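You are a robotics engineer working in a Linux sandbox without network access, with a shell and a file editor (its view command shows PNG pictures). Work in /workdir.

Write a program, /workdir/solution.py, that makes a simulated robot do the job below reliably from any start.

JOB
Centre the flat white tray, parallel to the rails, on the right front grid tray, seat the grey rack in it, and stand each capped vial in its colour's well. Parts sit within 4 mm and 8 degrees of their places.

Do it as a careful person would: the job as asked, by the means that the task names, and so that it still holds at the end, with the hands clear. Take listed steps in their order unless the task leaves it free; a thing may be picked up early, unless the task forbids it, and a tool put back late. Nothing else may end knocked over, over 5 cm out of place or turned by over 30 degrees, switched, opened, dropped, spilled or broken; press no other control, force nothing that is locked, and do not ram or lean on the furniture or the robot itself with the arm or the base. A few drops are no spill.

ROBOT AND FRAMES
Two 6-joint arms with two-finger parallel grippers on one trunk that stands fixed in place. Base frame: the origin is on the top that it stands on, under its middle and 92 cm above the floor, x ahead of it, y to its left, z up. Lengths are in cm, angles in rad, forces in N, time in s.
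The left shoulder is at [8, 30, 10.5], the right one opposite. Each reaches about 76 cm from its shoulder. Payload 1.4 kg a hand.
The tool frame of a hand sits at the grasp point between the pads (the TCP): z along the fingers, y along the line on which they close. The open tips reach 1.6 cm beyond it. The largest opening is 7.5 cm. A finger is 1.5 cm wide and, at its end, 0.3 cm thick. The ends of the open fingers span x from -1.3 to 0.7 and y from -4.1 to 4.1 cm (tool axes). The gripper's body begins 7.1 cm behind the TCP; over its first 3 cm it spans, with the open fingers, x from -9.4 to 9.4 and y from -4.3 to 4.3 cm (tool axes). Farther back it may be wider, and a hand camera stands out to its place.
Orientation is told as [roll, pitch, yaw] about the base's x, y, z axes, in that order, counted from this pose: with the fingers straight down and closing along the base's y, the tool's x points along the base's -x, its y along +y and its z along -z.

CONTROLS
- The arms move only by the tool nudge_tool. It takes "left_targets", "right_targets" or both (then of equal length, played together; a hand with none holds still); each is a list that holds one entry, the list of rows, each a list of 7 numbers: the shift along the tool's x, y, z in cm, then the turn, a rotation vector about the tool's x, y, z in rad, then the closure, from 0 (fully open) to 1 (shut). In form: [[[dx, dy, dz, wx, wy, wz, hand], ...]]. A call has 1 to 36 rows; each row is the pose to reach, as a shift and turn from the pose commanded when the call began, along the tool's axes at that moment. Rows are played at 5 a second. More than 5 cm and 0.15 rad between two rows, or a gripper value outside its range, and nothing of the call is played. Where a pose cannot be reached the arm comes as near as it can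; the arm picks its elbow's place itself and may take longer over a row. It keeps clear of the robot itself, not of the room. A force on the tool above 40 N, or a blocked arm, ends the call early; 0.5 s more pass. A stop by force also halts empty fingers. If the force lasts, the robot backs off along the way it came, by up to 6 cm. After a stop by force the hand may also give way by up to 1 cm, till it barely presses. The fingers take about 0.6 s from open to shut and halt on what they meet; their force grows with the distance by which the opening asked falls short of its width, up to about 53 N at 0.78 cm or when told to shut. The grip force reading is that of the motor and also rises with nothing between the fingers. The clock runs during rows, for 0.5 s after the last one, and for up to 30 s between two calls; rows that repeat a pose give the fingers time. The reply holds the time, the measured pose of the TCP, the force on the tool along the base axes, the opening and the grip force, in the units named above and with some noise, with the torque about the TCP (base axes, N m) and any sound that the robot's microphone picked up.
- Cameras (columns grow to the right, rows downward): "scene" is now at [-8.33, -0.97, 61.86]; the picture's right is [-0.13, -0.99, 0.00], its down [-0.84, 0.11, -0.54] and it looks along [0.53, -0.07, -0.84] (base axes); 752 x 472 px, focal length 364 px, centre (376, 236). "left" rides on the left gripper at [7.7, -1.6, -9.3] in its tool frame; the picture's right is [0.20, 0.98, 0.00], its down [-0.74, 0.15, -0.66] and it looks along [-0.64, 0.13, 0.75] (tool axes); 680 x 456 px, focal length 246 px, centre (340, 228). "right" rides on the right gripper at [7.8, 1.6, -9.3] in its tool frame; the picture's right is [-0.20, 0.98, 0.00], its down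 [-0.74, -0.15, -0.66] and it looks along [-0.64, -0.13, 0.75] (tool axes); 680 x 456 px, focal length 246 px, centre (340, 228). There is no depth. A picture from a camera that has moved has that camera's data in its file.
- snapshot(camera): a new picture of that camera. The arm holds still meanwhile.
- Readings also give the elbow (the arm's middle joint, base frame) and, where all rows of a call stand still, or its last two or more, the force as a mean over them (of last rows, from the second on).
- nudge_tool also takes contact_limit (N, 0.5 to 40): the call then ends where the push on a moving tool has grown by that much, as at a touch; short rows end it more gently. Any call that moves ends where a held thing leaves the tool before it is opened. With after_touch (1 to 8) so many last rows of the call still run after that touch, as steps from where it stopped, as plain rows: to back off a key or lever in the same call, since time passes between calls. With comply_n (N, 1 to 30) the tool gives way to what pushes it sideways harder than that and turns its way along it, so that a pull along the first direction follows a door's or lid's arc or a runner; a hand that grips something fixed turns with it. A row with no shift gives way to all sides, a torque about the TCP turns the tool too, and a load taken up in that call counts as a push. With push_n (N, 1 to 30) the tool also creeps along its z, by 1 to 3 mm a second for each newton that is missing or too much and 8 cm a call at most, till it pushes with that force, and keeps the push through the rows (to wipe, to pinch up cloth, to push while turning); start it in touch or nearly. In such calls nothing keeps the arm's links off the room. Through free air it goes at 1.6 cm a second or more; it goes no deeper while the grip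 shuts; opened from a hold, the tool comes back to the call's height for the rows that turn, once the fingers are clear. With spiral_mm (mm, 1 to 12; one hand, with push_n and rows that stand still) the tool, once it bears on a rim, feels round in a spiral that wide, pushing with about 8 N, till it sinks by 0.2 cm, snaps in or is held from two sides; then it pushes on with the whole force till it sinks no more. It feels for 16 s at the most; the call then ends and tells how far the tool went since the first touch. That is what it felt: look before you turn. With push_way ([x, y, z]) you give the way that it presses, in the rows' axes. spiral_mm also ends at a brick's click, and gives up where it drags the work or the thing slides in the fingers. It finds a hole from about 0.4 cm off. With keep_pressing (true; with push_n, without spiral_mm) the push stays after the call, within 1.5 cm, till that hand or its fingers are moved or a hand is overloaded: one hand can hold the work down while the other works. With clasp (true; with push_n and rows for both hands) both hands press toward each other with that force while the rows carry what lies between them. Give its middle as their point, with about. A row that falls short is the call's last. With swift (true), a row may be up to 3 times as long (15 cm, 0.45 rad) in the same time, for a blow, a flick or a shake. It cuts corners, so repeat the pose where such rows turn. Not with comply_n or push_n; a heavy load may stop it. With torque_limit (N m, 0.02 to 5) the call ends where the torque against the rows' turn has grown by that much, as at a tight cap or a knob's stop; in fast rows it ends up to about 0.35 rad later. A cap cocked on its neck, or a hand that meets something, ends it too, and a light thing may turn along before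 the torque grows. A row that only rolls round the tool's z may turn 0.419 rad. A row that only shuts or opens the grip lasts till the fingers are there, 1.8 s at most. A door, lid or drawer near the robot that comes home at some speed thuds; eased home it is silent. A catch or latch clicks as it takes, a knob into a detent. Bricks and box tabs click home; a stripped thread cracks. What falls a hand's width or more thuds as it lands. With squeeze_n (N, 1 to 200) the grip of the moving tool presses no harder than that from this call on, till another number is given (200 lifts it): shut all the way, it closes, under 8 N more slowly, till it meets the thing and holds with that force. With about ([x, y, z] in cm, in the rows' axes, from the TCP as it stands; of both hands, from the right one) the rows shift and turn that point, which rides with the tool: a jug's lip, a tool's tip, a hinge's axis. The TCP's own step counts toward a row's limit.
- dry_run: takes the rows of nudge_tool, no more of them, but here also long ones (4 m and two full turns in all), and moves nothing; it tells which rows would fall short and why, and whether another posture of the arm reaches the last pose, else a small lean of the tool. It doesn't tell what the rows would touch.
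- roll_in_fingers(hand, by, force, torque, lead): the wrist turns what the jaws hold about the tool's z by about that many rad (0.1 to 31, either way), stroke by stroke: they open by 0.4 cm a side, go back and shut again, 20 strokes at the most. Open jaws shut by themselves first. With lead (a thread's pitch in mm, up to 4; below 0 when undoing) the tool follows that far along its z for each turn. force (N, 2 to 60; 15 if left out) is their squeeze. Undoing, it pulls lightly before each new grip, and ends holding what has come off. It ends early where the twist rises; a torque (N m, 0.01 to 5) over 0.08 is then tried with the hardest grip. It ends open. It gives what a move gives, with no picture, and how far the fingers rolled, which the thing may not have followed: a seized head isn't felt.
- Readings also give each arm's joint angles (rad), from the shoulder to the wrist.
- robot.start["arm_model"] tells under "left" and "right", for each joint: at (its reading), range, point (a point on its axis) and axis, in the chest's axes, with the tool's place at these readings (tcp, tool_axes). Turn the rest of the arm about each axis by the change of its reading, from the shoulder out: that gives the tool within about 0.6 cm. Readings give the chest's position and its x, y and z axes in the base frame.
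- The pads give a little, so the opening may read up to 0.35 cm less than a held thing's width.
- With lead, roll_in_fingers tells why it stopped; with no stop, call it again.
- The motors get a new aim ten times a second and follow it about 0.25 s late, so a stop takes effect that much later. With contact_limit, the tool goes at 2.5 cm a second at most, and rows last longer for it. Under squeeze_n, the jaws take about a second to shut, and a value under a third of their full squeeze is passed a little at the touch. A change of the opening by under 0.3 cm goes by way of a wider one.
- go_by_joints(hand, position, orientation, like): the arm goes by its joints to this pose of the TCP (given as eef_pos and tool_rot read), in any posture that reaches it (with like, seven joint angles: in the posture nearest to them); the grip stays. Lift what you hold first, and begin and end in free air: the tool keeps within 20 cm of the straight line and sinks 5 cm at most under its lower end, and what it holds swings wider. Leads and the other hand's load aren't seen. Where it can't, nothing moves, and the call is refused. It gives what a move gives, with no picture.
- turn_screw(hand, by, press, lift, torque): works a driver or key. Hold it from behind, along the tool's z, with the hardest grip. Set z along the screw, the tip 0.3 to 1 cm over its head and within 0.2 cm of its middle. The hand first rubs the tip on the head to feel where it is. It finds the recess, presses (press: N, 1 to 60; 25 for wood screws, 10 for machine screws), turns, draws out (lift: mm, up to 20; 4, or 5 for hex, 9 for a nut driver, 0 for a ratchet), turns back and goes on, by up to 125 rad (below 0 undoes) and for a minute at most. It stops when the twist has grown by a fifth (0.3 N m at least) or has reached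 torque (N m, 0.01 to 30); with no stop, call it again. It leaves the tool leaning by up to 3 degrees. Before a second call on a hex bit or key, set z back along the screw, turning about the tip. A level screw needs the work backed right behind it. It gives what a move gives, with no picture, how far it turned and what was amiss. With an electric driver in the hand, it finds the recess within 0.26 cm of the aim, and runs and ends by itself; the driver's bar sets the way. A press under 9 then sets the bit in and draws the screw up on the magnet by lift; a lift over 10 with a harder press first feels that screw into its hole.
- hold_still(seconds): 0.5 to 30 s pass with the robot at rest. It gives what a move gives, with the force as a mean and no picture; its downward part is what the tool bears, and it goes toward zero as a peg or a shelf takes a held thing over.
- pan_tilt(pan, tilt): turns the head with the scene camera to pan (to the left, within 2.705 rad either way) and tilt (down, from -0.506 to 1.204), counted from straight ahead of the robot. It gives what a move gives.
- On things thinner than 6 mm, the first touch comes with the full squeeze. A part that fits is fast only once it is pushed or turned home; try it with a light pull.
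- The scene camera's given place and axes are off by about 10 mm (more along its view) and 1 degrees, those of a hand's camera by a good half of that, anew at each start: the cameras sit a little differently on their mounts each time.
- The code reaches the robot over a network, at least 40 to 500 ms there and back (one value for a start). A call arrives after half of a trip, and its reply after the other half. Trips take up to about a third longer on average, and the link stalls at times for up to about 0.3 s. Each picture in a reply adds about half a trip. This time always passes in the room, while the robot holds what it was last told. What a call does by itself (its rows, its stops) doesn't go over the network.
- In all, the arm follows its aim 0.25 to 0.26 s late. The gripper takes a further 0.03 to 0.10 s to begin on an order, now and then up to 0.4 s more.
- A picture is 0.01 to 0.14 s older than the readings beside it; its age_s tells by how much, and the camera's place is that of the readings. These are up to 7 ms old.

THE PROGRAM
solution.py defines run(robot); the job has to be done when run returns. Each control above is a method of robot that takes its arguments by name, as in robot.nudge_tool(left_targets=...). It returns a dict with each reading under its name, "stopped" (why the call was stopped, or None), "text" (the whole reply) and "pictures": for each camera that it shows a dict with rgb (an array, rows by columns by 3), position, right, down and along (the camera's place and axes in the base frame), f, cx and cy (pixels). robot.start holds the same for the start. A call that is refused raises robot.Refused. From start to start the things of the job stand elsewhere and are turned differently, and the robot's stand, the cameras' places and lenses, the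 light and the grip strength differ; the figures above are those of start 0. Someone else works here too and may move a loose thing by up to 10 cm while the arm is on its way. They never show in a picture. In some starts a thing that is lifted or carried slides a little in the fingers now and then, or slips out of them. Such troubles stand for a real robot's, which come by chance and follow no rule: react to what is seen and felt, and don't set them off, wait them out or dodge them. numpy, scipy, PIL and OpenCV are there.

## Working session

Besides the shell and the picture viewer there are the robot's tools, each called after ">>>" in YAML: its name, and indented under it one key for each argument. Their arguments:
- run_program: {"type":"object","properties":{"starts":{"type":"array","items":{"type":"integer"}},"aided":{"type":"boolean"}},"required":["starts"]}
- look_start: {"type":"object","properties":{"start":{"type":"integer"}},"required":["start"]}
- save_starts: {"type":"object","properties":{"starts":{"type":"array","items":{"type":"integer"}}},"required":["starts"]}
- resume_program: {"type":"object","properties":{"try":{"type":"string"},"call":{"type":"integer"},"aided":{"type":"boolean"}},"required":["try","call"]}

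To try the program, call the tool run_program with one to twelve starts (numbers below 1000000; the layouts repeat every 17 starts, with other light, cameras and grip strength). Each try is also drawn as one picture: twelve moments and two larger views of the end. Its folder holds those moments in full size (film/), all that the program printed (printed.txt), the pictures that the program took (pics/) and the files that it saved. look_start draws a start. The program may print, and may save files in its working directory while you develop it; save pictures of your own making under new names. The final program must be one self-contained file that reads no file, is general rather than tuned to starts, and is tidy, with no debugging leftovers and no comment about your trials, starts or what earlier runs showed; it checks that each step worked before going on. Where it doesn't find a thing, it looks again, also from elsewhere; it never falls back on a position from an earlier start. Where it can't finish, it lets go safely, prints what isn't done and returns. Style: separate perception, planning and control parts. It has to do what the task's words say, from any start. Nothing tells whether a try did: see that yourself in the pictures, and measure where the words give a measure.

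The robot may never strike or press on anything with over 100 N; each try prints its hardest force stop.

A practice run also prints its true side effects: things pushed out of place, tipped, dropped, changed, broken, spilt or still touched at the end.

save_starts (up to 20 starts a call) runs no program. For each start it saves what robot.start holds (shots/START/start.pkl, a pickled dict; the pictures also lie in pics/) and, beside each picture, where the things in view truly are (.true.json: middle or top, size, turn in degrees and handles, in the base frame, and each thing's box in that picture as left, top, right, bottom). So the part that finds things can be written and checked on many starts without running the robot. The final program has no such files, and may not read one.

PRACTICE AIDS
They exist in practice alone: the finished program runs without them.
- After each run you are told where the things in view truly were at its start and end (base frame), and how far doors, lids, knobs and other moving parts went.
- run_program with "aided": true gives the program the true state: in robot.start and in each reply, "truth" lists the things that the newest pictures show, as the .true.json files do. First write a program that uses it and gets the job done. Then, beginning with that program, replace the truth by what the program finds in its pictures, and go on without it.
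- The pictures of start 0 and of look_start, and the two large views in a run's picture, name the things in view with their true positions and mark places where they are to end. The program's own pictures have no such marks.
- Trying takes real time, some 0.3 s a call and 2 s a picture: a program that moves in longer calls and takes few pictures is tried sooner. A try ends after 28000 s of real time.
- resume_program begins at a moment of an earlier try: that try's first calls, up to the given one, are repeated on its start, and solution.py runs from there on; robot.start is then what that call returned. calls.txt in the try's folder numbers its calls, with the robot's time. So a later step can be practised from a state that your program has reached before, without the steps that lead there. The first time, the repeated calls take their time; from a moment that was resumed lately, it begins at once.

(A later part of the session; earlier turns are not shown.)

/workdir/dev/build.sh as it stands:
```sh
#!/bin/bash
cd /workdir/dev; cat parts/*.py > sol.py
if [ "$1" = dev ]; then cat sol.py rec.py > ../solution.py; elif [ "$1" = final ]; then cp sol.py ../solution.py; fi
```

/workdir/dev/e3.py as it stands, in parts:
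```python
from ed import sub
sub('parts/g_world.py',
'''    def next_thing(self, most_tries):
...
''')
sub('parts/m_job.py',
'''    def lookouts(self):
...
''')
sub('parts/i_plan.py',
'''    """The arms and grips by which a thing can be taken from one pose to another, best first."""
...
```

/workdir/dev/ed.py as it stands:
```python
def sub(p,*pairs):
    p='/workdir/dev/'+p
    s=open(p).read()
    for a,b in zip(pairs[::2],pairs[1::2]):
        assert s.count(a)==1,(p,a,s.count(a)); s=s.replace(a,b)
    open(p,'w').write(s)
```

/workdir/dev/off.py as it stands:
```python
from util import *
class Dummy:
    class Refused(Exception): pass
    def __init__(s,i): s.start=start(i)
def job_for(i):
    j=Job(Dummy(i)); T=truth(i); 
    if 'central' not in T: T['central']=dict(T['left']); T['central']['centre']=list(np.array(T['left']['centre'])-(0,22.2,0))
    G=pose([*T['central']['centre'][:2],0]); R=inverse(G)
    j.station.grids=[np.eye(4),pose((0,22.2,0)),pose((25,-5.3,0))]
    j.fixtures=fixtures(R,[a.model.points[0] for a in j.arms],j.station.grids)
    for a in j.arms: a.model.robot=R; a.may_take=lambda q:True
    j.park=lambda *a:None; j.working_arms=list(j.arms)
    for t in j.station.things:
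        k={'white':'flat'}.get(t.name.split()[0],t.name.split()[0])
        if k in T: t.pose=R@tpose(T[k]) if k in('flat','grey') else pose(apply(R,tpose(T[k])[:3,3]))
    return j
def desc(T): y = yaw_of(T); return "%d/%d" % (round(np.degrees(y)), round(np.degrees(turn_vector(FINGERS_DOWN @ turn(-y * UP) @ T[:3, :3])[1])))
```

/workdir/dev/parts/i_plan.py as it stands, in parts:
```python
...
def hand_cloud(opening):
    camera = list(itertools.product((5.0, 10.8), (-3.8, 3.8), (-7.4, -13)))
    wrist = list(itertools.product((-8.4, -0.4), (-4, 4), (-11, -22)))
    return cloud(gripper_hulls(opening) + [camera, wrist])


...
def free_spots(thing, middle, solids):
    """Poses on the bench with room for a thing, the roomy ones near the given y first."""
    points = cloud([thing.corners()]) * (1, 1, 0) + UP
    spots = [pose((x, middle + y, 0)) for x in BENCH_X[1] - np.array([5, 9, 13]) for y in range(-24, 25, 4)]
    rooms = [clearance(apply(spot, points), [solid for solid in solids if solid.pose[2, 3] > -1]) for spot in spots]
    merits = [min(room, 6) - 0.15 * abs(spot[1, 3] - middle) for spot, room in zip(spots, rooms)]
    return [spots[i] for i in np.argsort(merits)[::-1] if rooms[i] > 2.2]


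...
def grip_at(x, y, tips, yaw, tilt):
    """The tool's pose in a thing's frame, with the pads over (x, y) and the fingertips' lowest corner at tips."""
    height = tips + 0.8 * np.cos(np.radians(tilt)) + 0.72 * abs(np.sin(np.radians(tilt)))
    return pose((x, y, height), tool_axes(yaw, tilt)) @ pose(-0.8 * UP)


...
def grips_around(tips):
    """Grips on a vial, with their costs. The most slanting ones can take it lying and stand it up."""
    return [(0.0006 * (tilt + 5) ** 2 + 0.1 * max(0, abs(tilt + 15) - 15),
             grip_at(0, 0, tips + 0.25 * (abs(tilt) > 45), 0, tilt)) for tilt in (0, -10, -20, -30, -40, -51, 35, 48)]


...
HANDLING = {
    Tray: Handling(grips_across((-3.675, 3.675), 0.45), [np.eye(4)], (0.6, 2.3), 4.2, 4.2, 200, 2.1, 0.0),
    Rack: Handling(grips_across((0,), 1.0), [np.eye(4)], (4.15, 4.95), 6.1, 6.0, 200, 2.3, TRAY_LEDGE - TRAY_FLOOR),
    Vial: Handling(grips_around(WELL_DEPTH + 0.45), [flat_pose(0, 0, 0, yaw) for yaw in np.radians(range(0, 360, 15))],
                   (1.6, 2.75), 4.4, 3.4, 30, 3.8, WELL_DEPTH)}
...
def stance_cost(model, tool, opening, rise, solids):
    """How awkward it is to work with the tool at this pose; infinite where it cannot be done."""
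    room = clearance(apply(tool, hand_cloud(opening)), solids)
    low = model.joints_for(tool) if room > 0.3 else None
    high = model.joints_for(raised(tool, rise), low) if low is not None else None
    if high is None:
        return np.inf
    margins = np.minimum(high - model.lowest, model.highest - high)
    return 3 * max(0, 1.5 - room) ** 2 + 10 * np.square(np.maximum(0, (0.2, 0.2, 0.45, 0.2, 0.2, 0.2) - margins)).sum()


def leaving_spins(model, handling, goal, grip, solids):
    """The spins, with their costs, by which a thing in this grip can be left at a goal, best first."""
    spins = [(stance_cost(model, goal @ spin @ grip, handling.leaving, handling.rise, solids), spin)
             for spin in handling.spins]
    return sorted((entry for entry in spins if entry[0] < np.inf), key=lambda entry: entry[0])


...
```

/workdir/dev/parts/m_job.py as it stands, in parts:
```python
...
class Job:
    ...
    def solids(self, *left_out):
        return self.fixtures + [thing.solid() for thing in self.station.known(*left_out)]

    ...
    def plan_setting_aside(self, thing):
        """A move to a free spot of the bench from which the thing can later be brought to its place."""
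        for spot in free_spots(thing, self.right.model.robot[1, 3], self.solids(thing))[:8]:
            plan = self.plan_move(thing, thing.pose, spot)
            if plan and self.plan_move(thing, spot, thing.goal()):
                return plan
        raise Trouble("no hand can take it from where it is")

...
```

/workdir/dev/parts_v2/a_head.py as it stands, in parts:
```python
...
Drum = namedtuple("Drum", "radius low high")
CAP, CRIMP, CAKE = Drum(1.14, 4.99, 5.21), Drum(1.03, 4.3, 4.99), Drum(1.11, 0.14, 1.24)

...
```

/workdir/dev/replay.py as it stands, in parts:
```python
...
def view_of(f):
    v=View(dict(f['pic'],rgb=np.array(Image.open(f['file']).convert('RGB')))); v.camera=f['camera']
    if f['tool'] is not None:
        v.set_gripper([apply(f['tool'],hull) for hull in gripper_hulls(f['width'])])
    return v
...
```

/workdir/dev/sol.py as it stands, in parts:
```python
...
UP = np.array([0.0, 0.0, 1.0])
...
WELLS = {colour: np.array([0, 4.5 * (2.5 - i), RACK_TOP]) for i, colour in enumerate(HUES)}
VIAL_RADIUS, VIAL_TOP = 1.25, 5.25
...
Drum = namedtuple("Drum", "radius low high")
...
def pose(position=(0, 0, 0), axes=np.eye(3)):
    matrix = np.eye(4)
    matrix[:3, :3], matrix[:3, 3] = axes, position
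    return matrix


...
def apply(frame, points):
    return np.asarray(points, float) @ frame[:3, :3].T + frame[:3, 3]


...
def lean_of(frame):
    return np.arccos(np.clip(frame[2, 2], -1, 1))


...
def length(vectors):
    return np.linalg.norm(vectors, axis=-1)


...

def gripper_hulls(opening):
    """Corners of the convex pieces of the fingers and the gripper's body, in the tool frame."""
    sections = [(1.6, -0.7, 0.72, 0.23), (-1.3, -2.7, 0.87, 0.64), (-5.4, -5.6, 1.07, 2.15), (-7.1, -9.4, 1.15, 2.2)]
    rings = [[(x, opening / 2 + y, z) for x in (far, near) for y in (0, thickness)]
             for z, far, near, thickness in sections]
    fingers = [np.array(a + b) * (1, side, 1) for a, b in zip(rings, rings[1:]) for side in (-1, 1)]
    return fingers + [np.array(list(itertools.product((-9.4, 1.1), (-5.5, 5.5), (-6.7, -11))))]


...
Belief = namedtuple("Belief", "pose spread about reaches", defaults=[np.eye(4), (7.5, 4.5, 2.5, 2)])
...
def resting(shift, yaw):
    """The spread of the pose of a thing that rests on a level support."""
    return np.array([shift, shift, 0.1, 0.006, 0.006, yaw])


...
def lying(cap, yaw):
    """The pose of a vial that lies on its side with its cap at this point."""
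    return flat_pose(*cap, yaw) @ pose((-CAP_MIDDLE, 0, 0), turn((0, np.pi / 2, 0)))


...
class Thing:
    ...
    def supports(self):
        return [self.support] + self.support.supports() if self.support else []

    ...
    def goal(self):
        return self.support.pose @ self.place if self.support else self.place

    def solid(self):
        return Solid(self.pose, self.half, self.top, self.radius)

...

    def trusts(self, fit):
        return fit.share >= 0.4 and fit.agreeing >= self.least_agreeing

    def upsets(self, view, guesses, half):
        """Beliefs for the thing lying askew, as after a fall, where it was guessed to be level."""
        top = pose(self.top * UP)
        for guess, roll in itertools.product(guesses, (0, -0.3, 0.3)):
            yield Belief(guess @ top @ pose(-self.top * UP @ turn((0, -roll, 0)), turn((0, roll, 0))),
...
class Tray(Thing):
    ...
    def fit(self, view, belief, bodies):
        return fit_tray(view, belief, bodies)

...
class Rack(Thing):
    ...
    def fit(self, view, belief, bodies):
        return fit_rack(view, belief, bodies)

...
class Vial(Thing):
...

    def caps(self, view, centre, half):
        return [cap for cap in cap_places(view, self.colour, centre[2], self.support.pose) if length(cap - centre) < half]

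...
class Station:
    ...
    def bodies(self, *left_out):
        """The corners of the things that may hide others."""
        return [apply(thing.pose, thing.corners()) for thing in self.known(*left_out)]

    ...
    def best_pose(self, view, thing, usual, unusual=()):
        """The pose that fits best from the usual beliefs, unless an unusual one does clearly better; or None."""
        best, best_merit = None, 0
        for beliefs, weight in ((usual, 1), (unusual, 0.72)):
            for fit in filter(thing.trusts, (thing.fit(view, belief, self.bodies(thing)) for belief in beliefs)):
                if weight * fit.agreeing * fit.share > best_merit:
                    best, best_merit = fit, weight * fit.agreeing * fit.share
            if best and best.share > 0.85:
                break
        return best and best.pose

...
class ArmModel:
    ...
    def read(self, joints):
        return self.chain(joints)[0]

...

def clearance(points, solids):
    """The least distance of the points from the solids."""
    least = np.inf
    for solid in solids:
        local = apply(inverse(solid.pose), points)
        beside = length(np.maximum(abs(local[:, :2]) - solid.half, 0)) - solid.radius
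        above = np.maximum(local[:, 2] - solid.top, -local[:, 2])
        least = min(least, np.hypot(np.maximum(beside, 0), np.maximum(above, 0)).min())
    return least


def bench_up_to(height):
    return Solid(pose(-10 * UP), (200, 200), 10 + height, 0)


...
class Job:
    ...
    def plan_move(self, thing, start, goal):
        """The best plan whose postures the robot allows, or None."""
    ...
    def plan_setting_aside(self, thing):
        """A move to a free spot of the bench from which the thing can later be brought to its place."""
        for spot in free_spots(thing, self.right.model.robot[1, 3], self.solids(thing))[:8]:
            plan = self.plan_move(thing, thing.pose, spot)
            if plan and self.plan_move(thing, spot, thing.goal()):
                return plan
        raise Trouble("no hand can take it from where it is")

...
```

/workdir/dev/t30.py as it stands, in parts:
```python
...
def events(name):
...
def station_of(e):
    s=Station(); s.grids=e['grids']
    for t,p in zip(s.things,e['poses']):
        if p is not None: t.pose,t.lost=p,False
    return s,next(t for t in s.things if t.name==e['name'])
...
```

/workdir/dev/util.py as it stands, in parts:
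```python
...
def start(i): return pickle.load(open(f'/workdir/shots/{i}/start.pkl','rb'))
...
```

View /workdir/pics/a.png

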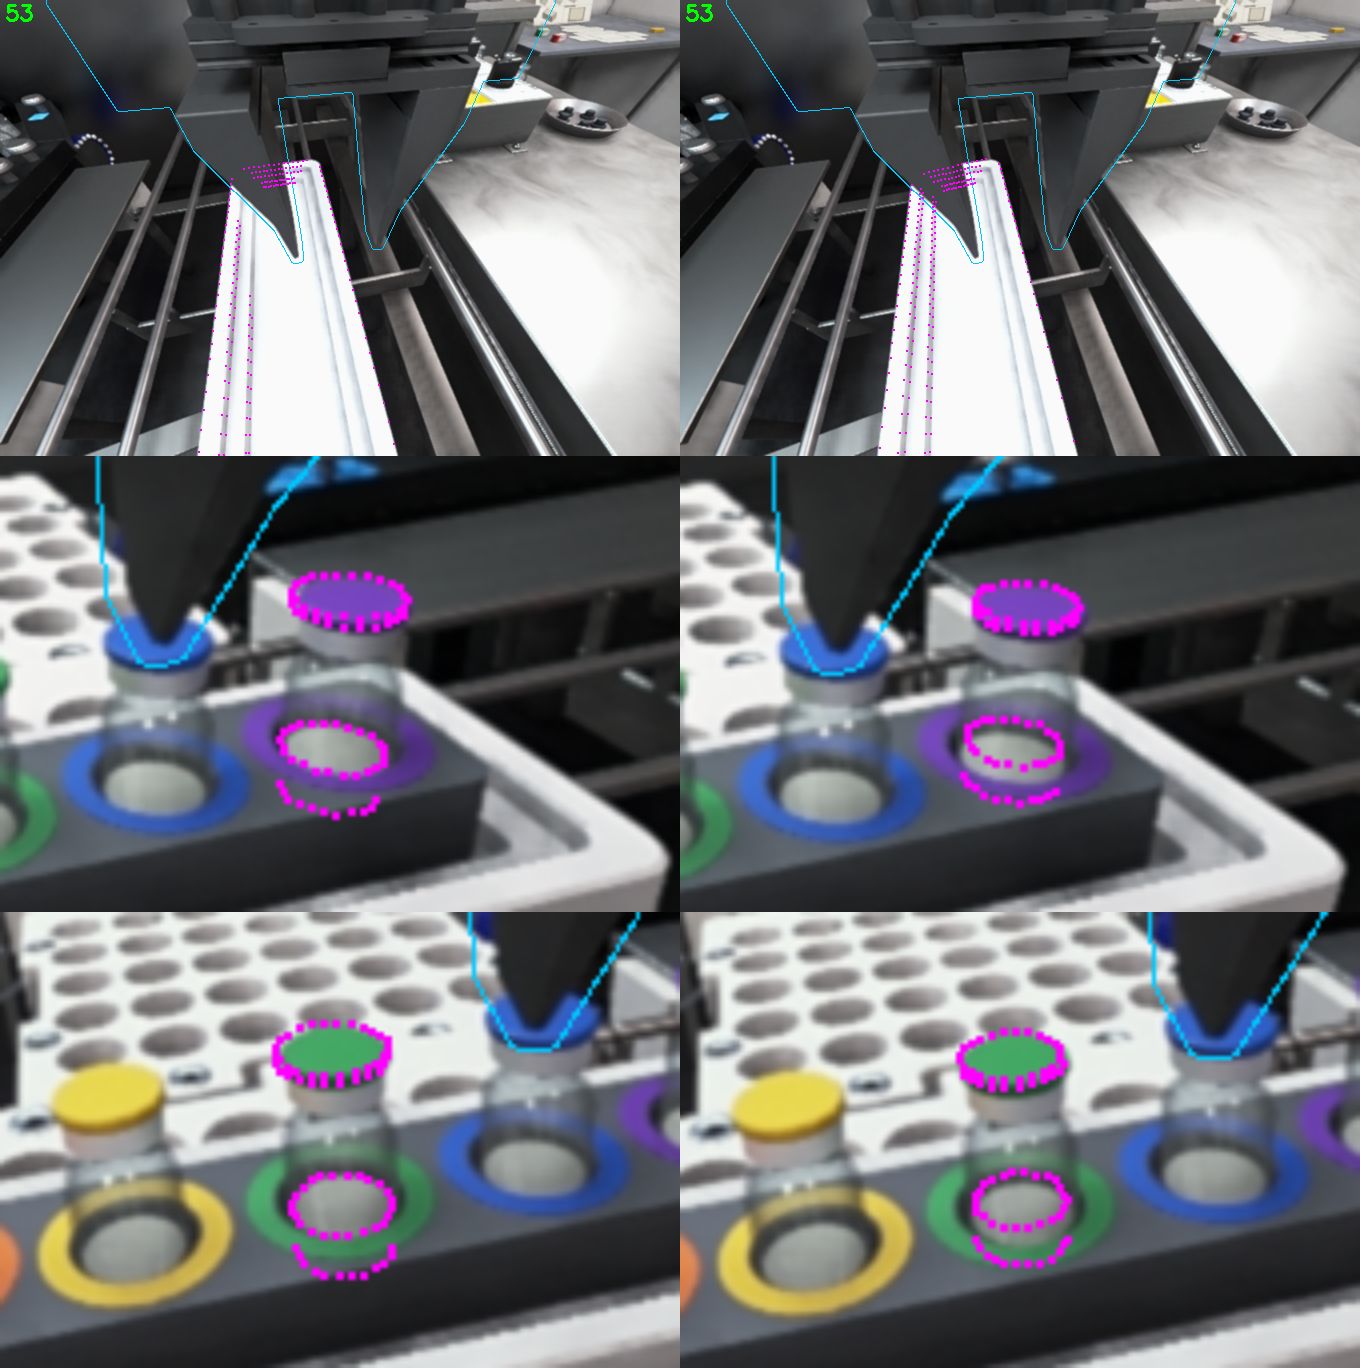

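```bash
cd /workdir/dev; cat > e4.py <<'EOF'
from ed import sub
s=open('parts/i_plan.py').read(); a=s.index('def clearance('); b=s.index('def bench_up_to'); f=s[a:b]
open('parts/i_plan.py','w').write(s[:a]+s[b:])
sub('parts/c_geom.py','def gripper_hulls(',f+'def gripper_hulls(')
sub('parts/g_world.py',
'''                if weight * fit.agreeing * fit.share > best_merit:
                    best, best_merit = fit, weight * fit.agreeing * fit.share
''','''                merit = weight * fit.agreeing ** 0.5 * fit.share ** 1.5
                if merit > best_merit:
                    best, best_merit = fit, merit
''',
'''    def caps(self, view, centre, half):''','''    def trusts(self, fit):
        """Only in a well can a vial sink into its supports."""
        sunk = clearance(apply(fit.pose, [0.6 * UP]), [below.solid() for below in self.supports() if below.placed]) == 0
        to_wells = apply(self.support.pose, list(WELLS.values())) - fit.pose[:3, 3]
        return super().trusts(fit) and (not sunk or length(to_wells[:, :2]).min() < 0.8)

    def caps(self, view, centre, half):''')
EOF
python3 e4.py; bash build.sh dev; cat > t32.py <<'EOF'
from t30 import *
import sol
E=[e for n in('018_start17','018_start22','018_start23','018_start26','018_start29') for e in events(n) if 'vial' in e['name'] and e['by']!='notices_moves' and e['result'] is not None]
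D=[]
for e in E[::2]:
    s,t=station_of(e); D.append(('held' if e['kind']=='follow_held' else 'well' if e['result'][2,3]>3 else 'bench',view_of(e),t,e['result'],s.bodies(t)))
def score(cap):
    sol.CAP=Drum(*cap); o={}
    for k,v,t,P,B in D: r=t.fit(v,Belief(P,resting(0.2,0.02)),B); o.setdefault(k,[]).append(r.share)
    print(cap,{k:(len(x),np.mean(x).round(3).item(),np.percentile(x,5).round(2).item()) for k,x in o.items()})
for cap in[(1.14,4.99,5.21),(1.12,4.99,5.21),(1.10,4.99,5.21),(1.12,5.05,5.21),(1.10,5.05,5.21),(1.14,5.05,5.21),(1.12,5.1,5.21),(1.12,5.03,5.17),(1.12,5.1,5.25)]: score(cap)
EOF
python3 t32.py
```

```text
(1.14, 4.99, 5.21) {'bench': (47, 0.836, 0.74), 'held': (75, 0.776, 0.6), 'well': (28, 0.858, 0.69)}
(1.12, 4.99, 5.21) {'bench': (47, 0.842, 0.74), 'held': (75, 0.775, 0.6), 'well': (28, 0.892, 0.74)}
(1.1, 4.99, 5.21) {'bench': (47, 0.828, 0.73), 'held': (75, 0.765, 0.63), 'well': (28, 0.912, 0.8)}
(1.12, 5.05, 5.21) {'bench': (47, 0.795, 0.68), 'held': (75, 0.694, 0.55), 'well': (28, 0.921, 0.81)}
(1.1, 5.05, 5.21) {'bench': (47, 0.771, 0.68), 'held': (75, 0.681, 0.51), 'well': (28, 0.897, 0.8)}
(1.14, 5.05, 5.21) {'bench': (47, 0.807, 0.65), 'held': (75, 0.711, 0.55), 'well': (28, 0.906, 0.77)}
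(1.12, 5.1, 5.21) {'bench': (47, 0.774, 0.66), 'held': (75, 0.673, 0.49), 'well': (28, 0.866, 0.77)}
(1.12, 5.03, 5.17) {'bench': (47, 0.776, 0.61), 'held': (75, 0.684, 0.52), 'well': (28, 0.915, 0.8)}
(1.12, 5.1, 5.25) {'bench': (47, 0.783, 0.68), 'held': (75, 0.656, 0.5), 'well': (28, 0.892, 0.8)}
```

```bash
cd /workdir/dev; sed -i 's/Drum(1.14, 4.99, 5.21)/Drum(1.11, 4.99, 5.21)/' parts/a_head.py; bash build.sh dev; (python3 t30.py 017_start28 018_start27 018_start17 018_start22 > o1.txt 2>&1 & python3 t30.py 018_start23 018_start26 018_start29 > o2.txt 2>&1; wait); cat o1.txt o2.txt | sed -E 's/ +/ /g' | cut -c1-200 | grep -v "017_start28 1"
cat > t33.py <<'EOF'
from off import *
for i in map(int,sys.argv[1:]):
    j=job_for(i); out=[]; t0=time.time()
    for t in j.station.things:
        if t.lost: out.append('?'); continue
        p=j.plan_move(t,t.pose,t.goal()); tag=''
        if not p:
            try: p=j.plan_setting_aside(t); tag='ASIDE'
            except Trouble: out.append('NONE'); continue
        out.append('%s%s %s %.1f'%(tag,p.arm.hand[0],desc(p.start@p.grip),p.cost)+(' x%+d y%+d'%tuple(p.grip[:2,3].round()) if t not in j.station.vials else '')); t.pose=t.goal(); t.placed=True
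    print(i,' | '.join(out),round(time.time()-t0))
EOF
python3 - <<'EOF'
from ed import sub
sub('off.py',"        if k in T: t.pose=","        if k in T: t.lost=False; t.pose=")
EOF
(python3 t33.py 0 1 2 3 4 5 6 7 8 > o1.txt 2>&1 & python3 t33.py 9 10 11 12 13 14 15 16 > o2.txt 2>&1; wait); cat o1.txt o2.txt
```

```text
017_start28 72 find locate right white tray old [ -2.49 -28.44 0.08 -0.06 0.13 0.05] new [ -2.86 -29.32 -0.4 -0.44 19.6 0.13] (array([ -2.5, -29.4, 0.4]), 20)
017_start28 86 find locate right white tray old [ -2.49 -29.03 0.12 0.02 0.18 -0.09] new [ -2.85 -29.36 -0.38 -0.4 19.05 -0.06] (array([ -2.5, -29.4, 0.4]), 20)
017_start28 97 find locate scene white tray old [ -2.53 -29.54 0.05 -0.04 -0.24 0.12] new [ -2.99 -29.19 0.49 -4.01 -3.85 -2.87] (array([ -2.5, -29.4, 0.4]), 20)
017_start28 82 0 37
018_start27 53 find notices_moves right yellow vial old [-23.67 14.7 0.06 -0.05 0.03 -0. ] new [-24.18 15.74 -0. 0.05 0.04 -0. ] (array([-23.5, 14.4, 2.6]), 0)
018_start27 78 find locate scene white tray old [ 3.38 1.4 0.1 0.1 -0.41 0.17] new [ 0.5 0.22 2.94 0.09 -0.43 0.1 ] (array([0.6, 0.3, 3.7]), 0)
018_start27 16 0 5
018_start17 137 0 32
018_start22 196 find notices_moves left green vial old None new [-33. 25.42 -0. -1.27 -1.74 -0. ] (array([-33.1, 25.5, 2.6]), 0)
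018_start22 158 0 38
018_start23 126 0 33
018_start26 135 0 37
018_start29 125 0 29
0 r 90/0 6.7 x-4 y+0 | r -86/0 1.8 x+0 y+0 | l -135/-20 0.4 | r 0/-30 0.4 | r 105/-30 0.5 | l -75/-40 4.5 | r 0/-20 0.1 | r 0/-20 0.1 25
1 r -90/0 6.6 x-4 y+0 | r -95/0 0.8 x+0 y+0 | r 0/-10 0.0 | r 0/-10 0.0 | r 15/-10 0.0 | r 0/-10 0.0 | r 75/0 0.0 | r 0/-10 0.0 26
2 r 90/0 6.7 x-4 y+0 | r -73/0 1.4 x+0 y+0 | l 0/-20 0.3 | r 60/-30 0.4 | r 60/-30 0.4 | r 0/-20 0.1 | r 0/-20 0.1 | r 0/-20 0.1 26
3 r 90/-10 7.0 x-4 y+0 | l -76/-30 2.1 x+0 y+0 | l 15/-20 0.1 | l 30/-30 0.5 | r 60/-30 0.4 | r 75/-40 1.8 | r 0/-20 0.1 | r 60/-20 0.1 25
4 r 90/-10 7.0 x-4 y+0 | l -87/-40 2.0 x+0 y+1 | l -105/-20 0.2 | l -135/-30 0.5 | r 60/-30 0.4 | r 30/-30 0.4 | r 30/-20 0.1 | r 45/-30 0.4 25
5 r 90/0 6.6 x-4 y+0 | r 90/0 1.9 x+0 y+0 | l -165/-30 0.4 | r 0/-20 0.4 | r 0/-20 0.1 | r 0/-20 0.1 | r 0/-20 0.1 | r 0/-20 0.1 24
6 r -90/-20 7.2 x-4 y+0 | r -73/0 0.8 x+0 y+0 | r 0/-10 0.0 | r -30/0 0.6 | r -30/35 6.3 | r 165/-10 0.1 | r 0/-10 0.1 | r 0/-10 0.2 21
7 r 90/0 6.7 x-4 y+0 | r -101/0 1.4 x+0 y+0 | l -120/-20 0.3 | r 0/-30 0.4 | r 60/-30 0.4 | r 120/-30 0.4 | r 0/-20 0.1 | r 15/-20 0.1 23
8 r 90/0 6.6 x-4 y+0 | r -102/0 1.1 x+0 y+0 | l 0/-30 0.4 | r 0/-20 0.4 | r 30/-20 0.1 | r 0/-20 0.1 | r 0/-20 0.1 | r 30/-30 0.4 25
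9 r 90/-10 7.0 x-4 y+0 | l -98/-40 2.0 x+0 y+1 | l -120/-20 0.2 | l -120/-30 0.5 | r 0/-30 0.4 | r 15/-30 0.4 | r 0/-20 0.1 | r 75/-40 2.3 26
10 r 90/-30 7.6 x-4 y+0 | l -86/-20 1.4 x+0 y+0 | l -150/-10 0.2 | l 0/-20 0.2 | l -120/-20 0.2 | ? | l 0/-30 0.4 | l -90/-30 2.4 22
11 r -90/0 6.6 x-4 y+0 | r -85/20 1.3 x+0 y+0 | r 0/-10 0.0 | r 150/-10 0.1 | r 30/0 0.1 | r 60/0 0.0 | r 15/-10 0.0 | r 0/-10 0.0 25
12 r 90/0 6.6 x-4 y+0 | r -90/0 0.9 x+0 y+0 | l 15/-30 0.4 | r 0/-20 0.4 | r 0/-20 0.1 | r 60/-40 1.7 | r 0/-20 0.1 | r 30/-20 0.1 27
13 r -90/0 6.6 x-4 y+0 | r -104/0 1.2 x+0 y+0 | r 90/-10 0.0 | r 45/-10 0.0 | r 0/-10 0.0 | r 0/-10 0.0 | r 120/0 0.1 | r 45/-10 0.0 26
14 r -90/0 6.6 x-4 y+0 | r -105/0 1.0 x+0 y+0 | r 45/-20 0.1 | r 0/-20 0.1 | r 45/-20 0.1 | r 45/-30 0.4 | r 0/0 0.1 | r 150/0 0.1 25
15 r -90/-20 7.2 x-4 y+0 | r -69/0 0.8 x+0 y+0 | r 60/-10 0.0 | r -45/0 0.3 | r 105/0 0.3 | r 120/0 0.1 | r 0/-10 0.1 | r 0/-10 0.2 25
16 r 90/-30 7.6 x-4 y+0 | l -120/-20 1.4 x+0 y+0 | l -90/-10 0.1 | l 30/-20 0.2 | l 60/-20 0.5 | ? | r 60/-30 0.4 | r 15/-30 0.4 20
```

```bash
cd /workdir/dev; python3 - <<'EOF'
from ed import sub
sub('parts/i_plan.py',
'''    """How awkward it is to work with the tool at this pose; infinite where it cannot be done."""
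    room = clearance(apply(tool, hand_cloud(opening)), solids)
''','''    """How awkward it is to work with the tool at this pose; infinite where it cannot be done. The very tips of the
    fingers need no room."""
    points = hand_cloud(opening)
    room = clearance(apply(tool, points[points[:, 2] < 1.1]), solids)
''')
EOF
bash build.sh dev; cat > t34.py <<'EOF'
from off import *
j=job_for(0); v=j.station.vials[0]; H=HANDLING[Vial]; S=j.fixtures
G=H.grips[5],H.grips[7]
print('pick: per yaw (0..345 step 30) which of l-51 l48 r-51 r48')
for x,y in ((-21,0),(-21,12),(-21,24),(-21,36),(-30,0),(-30,12),(-30,24),(-21,-15),(-6,0),(-6,10),(7,0)):
    row=[]
    for yaw in range(0,360,30):
        P=lying((x,y,1.25+2.8*(x>-11)),np.radians(yaw))@pose((0,0,2.5)); s=''
        for a in j.arms:
            for k,(c,g) in enumerate(G):
                s+=(a.hand[0],a.hand[0].upper())[k] if min(stance_cost(a.model,P@sp@g,4.4,3.8,S) for sp in H.spins)<np.inf else '.'
        row.append(s)
    print('%4d %4d'%(x,y),*row)
print('set down')
for x in (-20.5,-24.5,-28.5):
    print(x,*[''.join((a.hand[0],a.hand[0].upper())[k] if leaving_spins(a.model,H,pose((x,7.6+y,0)),g,S) else '.' for a in j.arms for k,(c,g) in enumerate(G)) for y in range(-24,25,4)])
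print('wells',*[''.join((a.hand[0],a.hand[0].upper())[k] if leaving_spins(a.model,H,pose((0,y,4.08)),g,S) else '.' for a in j.arms for k,(c,g) in enumerate(G)) for y in (-11,0,11)])
EOF
time python3 t34.py
```

```text
pick: per yaw (0..345 step 30) which of l-51 l48 r-51 r48
 -21    0 .... .... .... .... ..r. ..r. l.r. l... .... ..r. .... ....
 -21   12 .... .... .... .... .... ..r. l.r. l... .... .... .... ....
 -21   24 .... .... .... l... .... .... ..r. l... l... l... .... ....
 -21   36 .... l... l... l... l... .... .... .... l... l... .... ....
 -30    0 ..r. l... .... .... .... .... .... .... .... .... ..r. ..r.
 -30   12 l... l... l... .... .... ..r. .... .... .... .... ..r. ..r.
 -30   24 l... l... l... .... .... .... ..r. .... .... l... .... l.r.
 -21  -15 .... .... .... ..r. ..r. ..r. .... .... .... ..r. ..r. ..r.
  -6    0 .... .... l... .... .... .LrR .L.R ...R ...R ..rR ..r. ....
  -6   10 .... .... l... l... .... .LrR .L.R lL.R .... .... ..r. ....
   7    0 .... .... .... .... .... ..r. .... .... .... ..rR .... ....
set down
-20.5 ...R .L.R .L.R .L.R .L.R .L.R .L.R .L.R .L.R .L.R .L.R .L.R .L..
-24.5 ...R .L.R .L.R .L.R .L.R .L.R .L.R .L.R .L.R .L.R .L.R .L.R .L..
-28.5 .L.R .L.R .L.R .L.R .L.R .L.R .L.R .L.R .L.R .L.R .L.R .L.R .L.R
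wells l.rR lLrR lLrR
real	0m20.680s
user	0m20.743s
sys	0m0.052s
```

```bash
cd /workdir/dev; sed -i 's/-40, -51, 35, 48)/-40, -48, 35, 52)/' parts/i_plan.py; bash build.sh dev; python3 t34.py
```

```text
pick: per yaw (0..345 step 30) which of l-51 l48 r-51 r48
 -21    0 .... .... .... .L.. .Lr. .LrR lLrR lL.R ...R ..rR .... ....
 -21   12 .... .... .... .L.. .L.. .LrR .L.R lL.R ...R ...R .... ....
 -21   24 .... .... .... lL.. .L.. .... .LrR lL.R l..R ...R .... ....
 -21   36 .... .... l... lL.. lL.. .... .... .... lL.R l..R .... ....
 -30    0 ..r. lL.. .L.. .L.. .L.. .... .... ...R .... ...R ..rR ..rR
 -30   12 l... lL.. lL.. .L.. .L.. .L.. .... .... ...R ...R ..rR ..rR
 -30   24 l... l... lL.. .... .... .... .LrR .L.R ...R l..R ...R ..rR
 -21  -15 .... .... .... .Lr. .LrR .LrR .... .... ...R ..rR ..r. ..r.
  -6    0 .... .... lL.. .L.. .L.. .LrR .L.R ...R ...R ..rR ..rR ....
  -6   10 .... .... lL.. lL.. .L.. .LrR .L.R lL.R ...R ...R ..rR ....
   7    0 .... .... .... .... .L.. .LrR ...R ...R ...R ..rR .... ....
set down
-20.5 l.rR lLrR lLrR lLrR lLrR lLrR lLrR lLrR lLrR lLrR lLrR lLrR lLr.
-24.5 l.rR lLrR lLrR lLrR lLrR lLrR lLrR lLrR lLrR lLrR lLrR lLrR lLr.
-28.5 lLrR lLrR lLrR lLrR lLrR lLrR lLrR lLrR lLrR lLrR lLrR lLrR lLrR
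wells l.rR lLrR lLrR
```

```bash
cd /workdir/dev; python3 - <<'EOF'
from ed import sub
sub('parts/i_plan.py',
'''    """Grips on a vial, with their costs. The most slanting ones can take it lying and stand it up."""
    return [(0.0006 * (tilt + 5) ** 2 + 0.1 * max(0, abs(tilt + 15) - 15),
             grip_at(0, 0, tips + 0.25 * (abs(tilt) > 45), 0, tilt)) for tilt in (0, -10, -20, -30, -40, -48, 35, 52)]
''','''    """Grips on a vial, with their costs. Those at about 50 degrees can take it lying and stand it up; those
    beyond can only turn it as it lies."""
    return [(0.0006 * (tilt + 5) ** 2 + 0.1 * max(0, abs(tilt + 15) - 15),
             grip_at(0, 0, tips + 0.25 * (abs(tilt) > 45), 0, tilt))
            for tilt in (0, -10, -20, -30, -40, 35, -48, 52, -90, 90, -115)]
''',
'''    """Poses on the bench with room for a thing, the roomy ones near the given y first."""''',
'''    """Poses on the bench with room for a thing, the roomy ones near the given y first. A vial that has fallen over
    may also be laid there, with its cap toward the robot."""''',
'''    return [spots[i] for i in np.argsort(merits)[::-1] if rooms[i] > 2.2]
''','''    spots = [spots[i] for i in np.argsort(merits)[::-1] if rooms[i] > 2.2][:8]
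    laid = [spot @ lying(VIAL_RADIUS * UP, yaw) @ pose(VIAL_TOP / 2 * UP) for spot in spots[:4] for yaw in (3.1, 3.7, 2.5)]
    return spots + laid * int(lean_of(thing.pose) > 1)
''')
sub('parts/m_job.py','self.solids(thing))[:8]:','self.solids(thing)):')
EOF
bash build.sh dev; python3 t33.py 0
```

```text
0 r 90/0 1.4 x-4 y+0 | r -86/0 1.0 x+0 y+0 | l -135/-20 0.4 | r 0/-30 0.4 | r 105/-30 0.5 | r 45/-48 4.3 | r 0/-20 0.1 | r 0/-20 0.1 24
```

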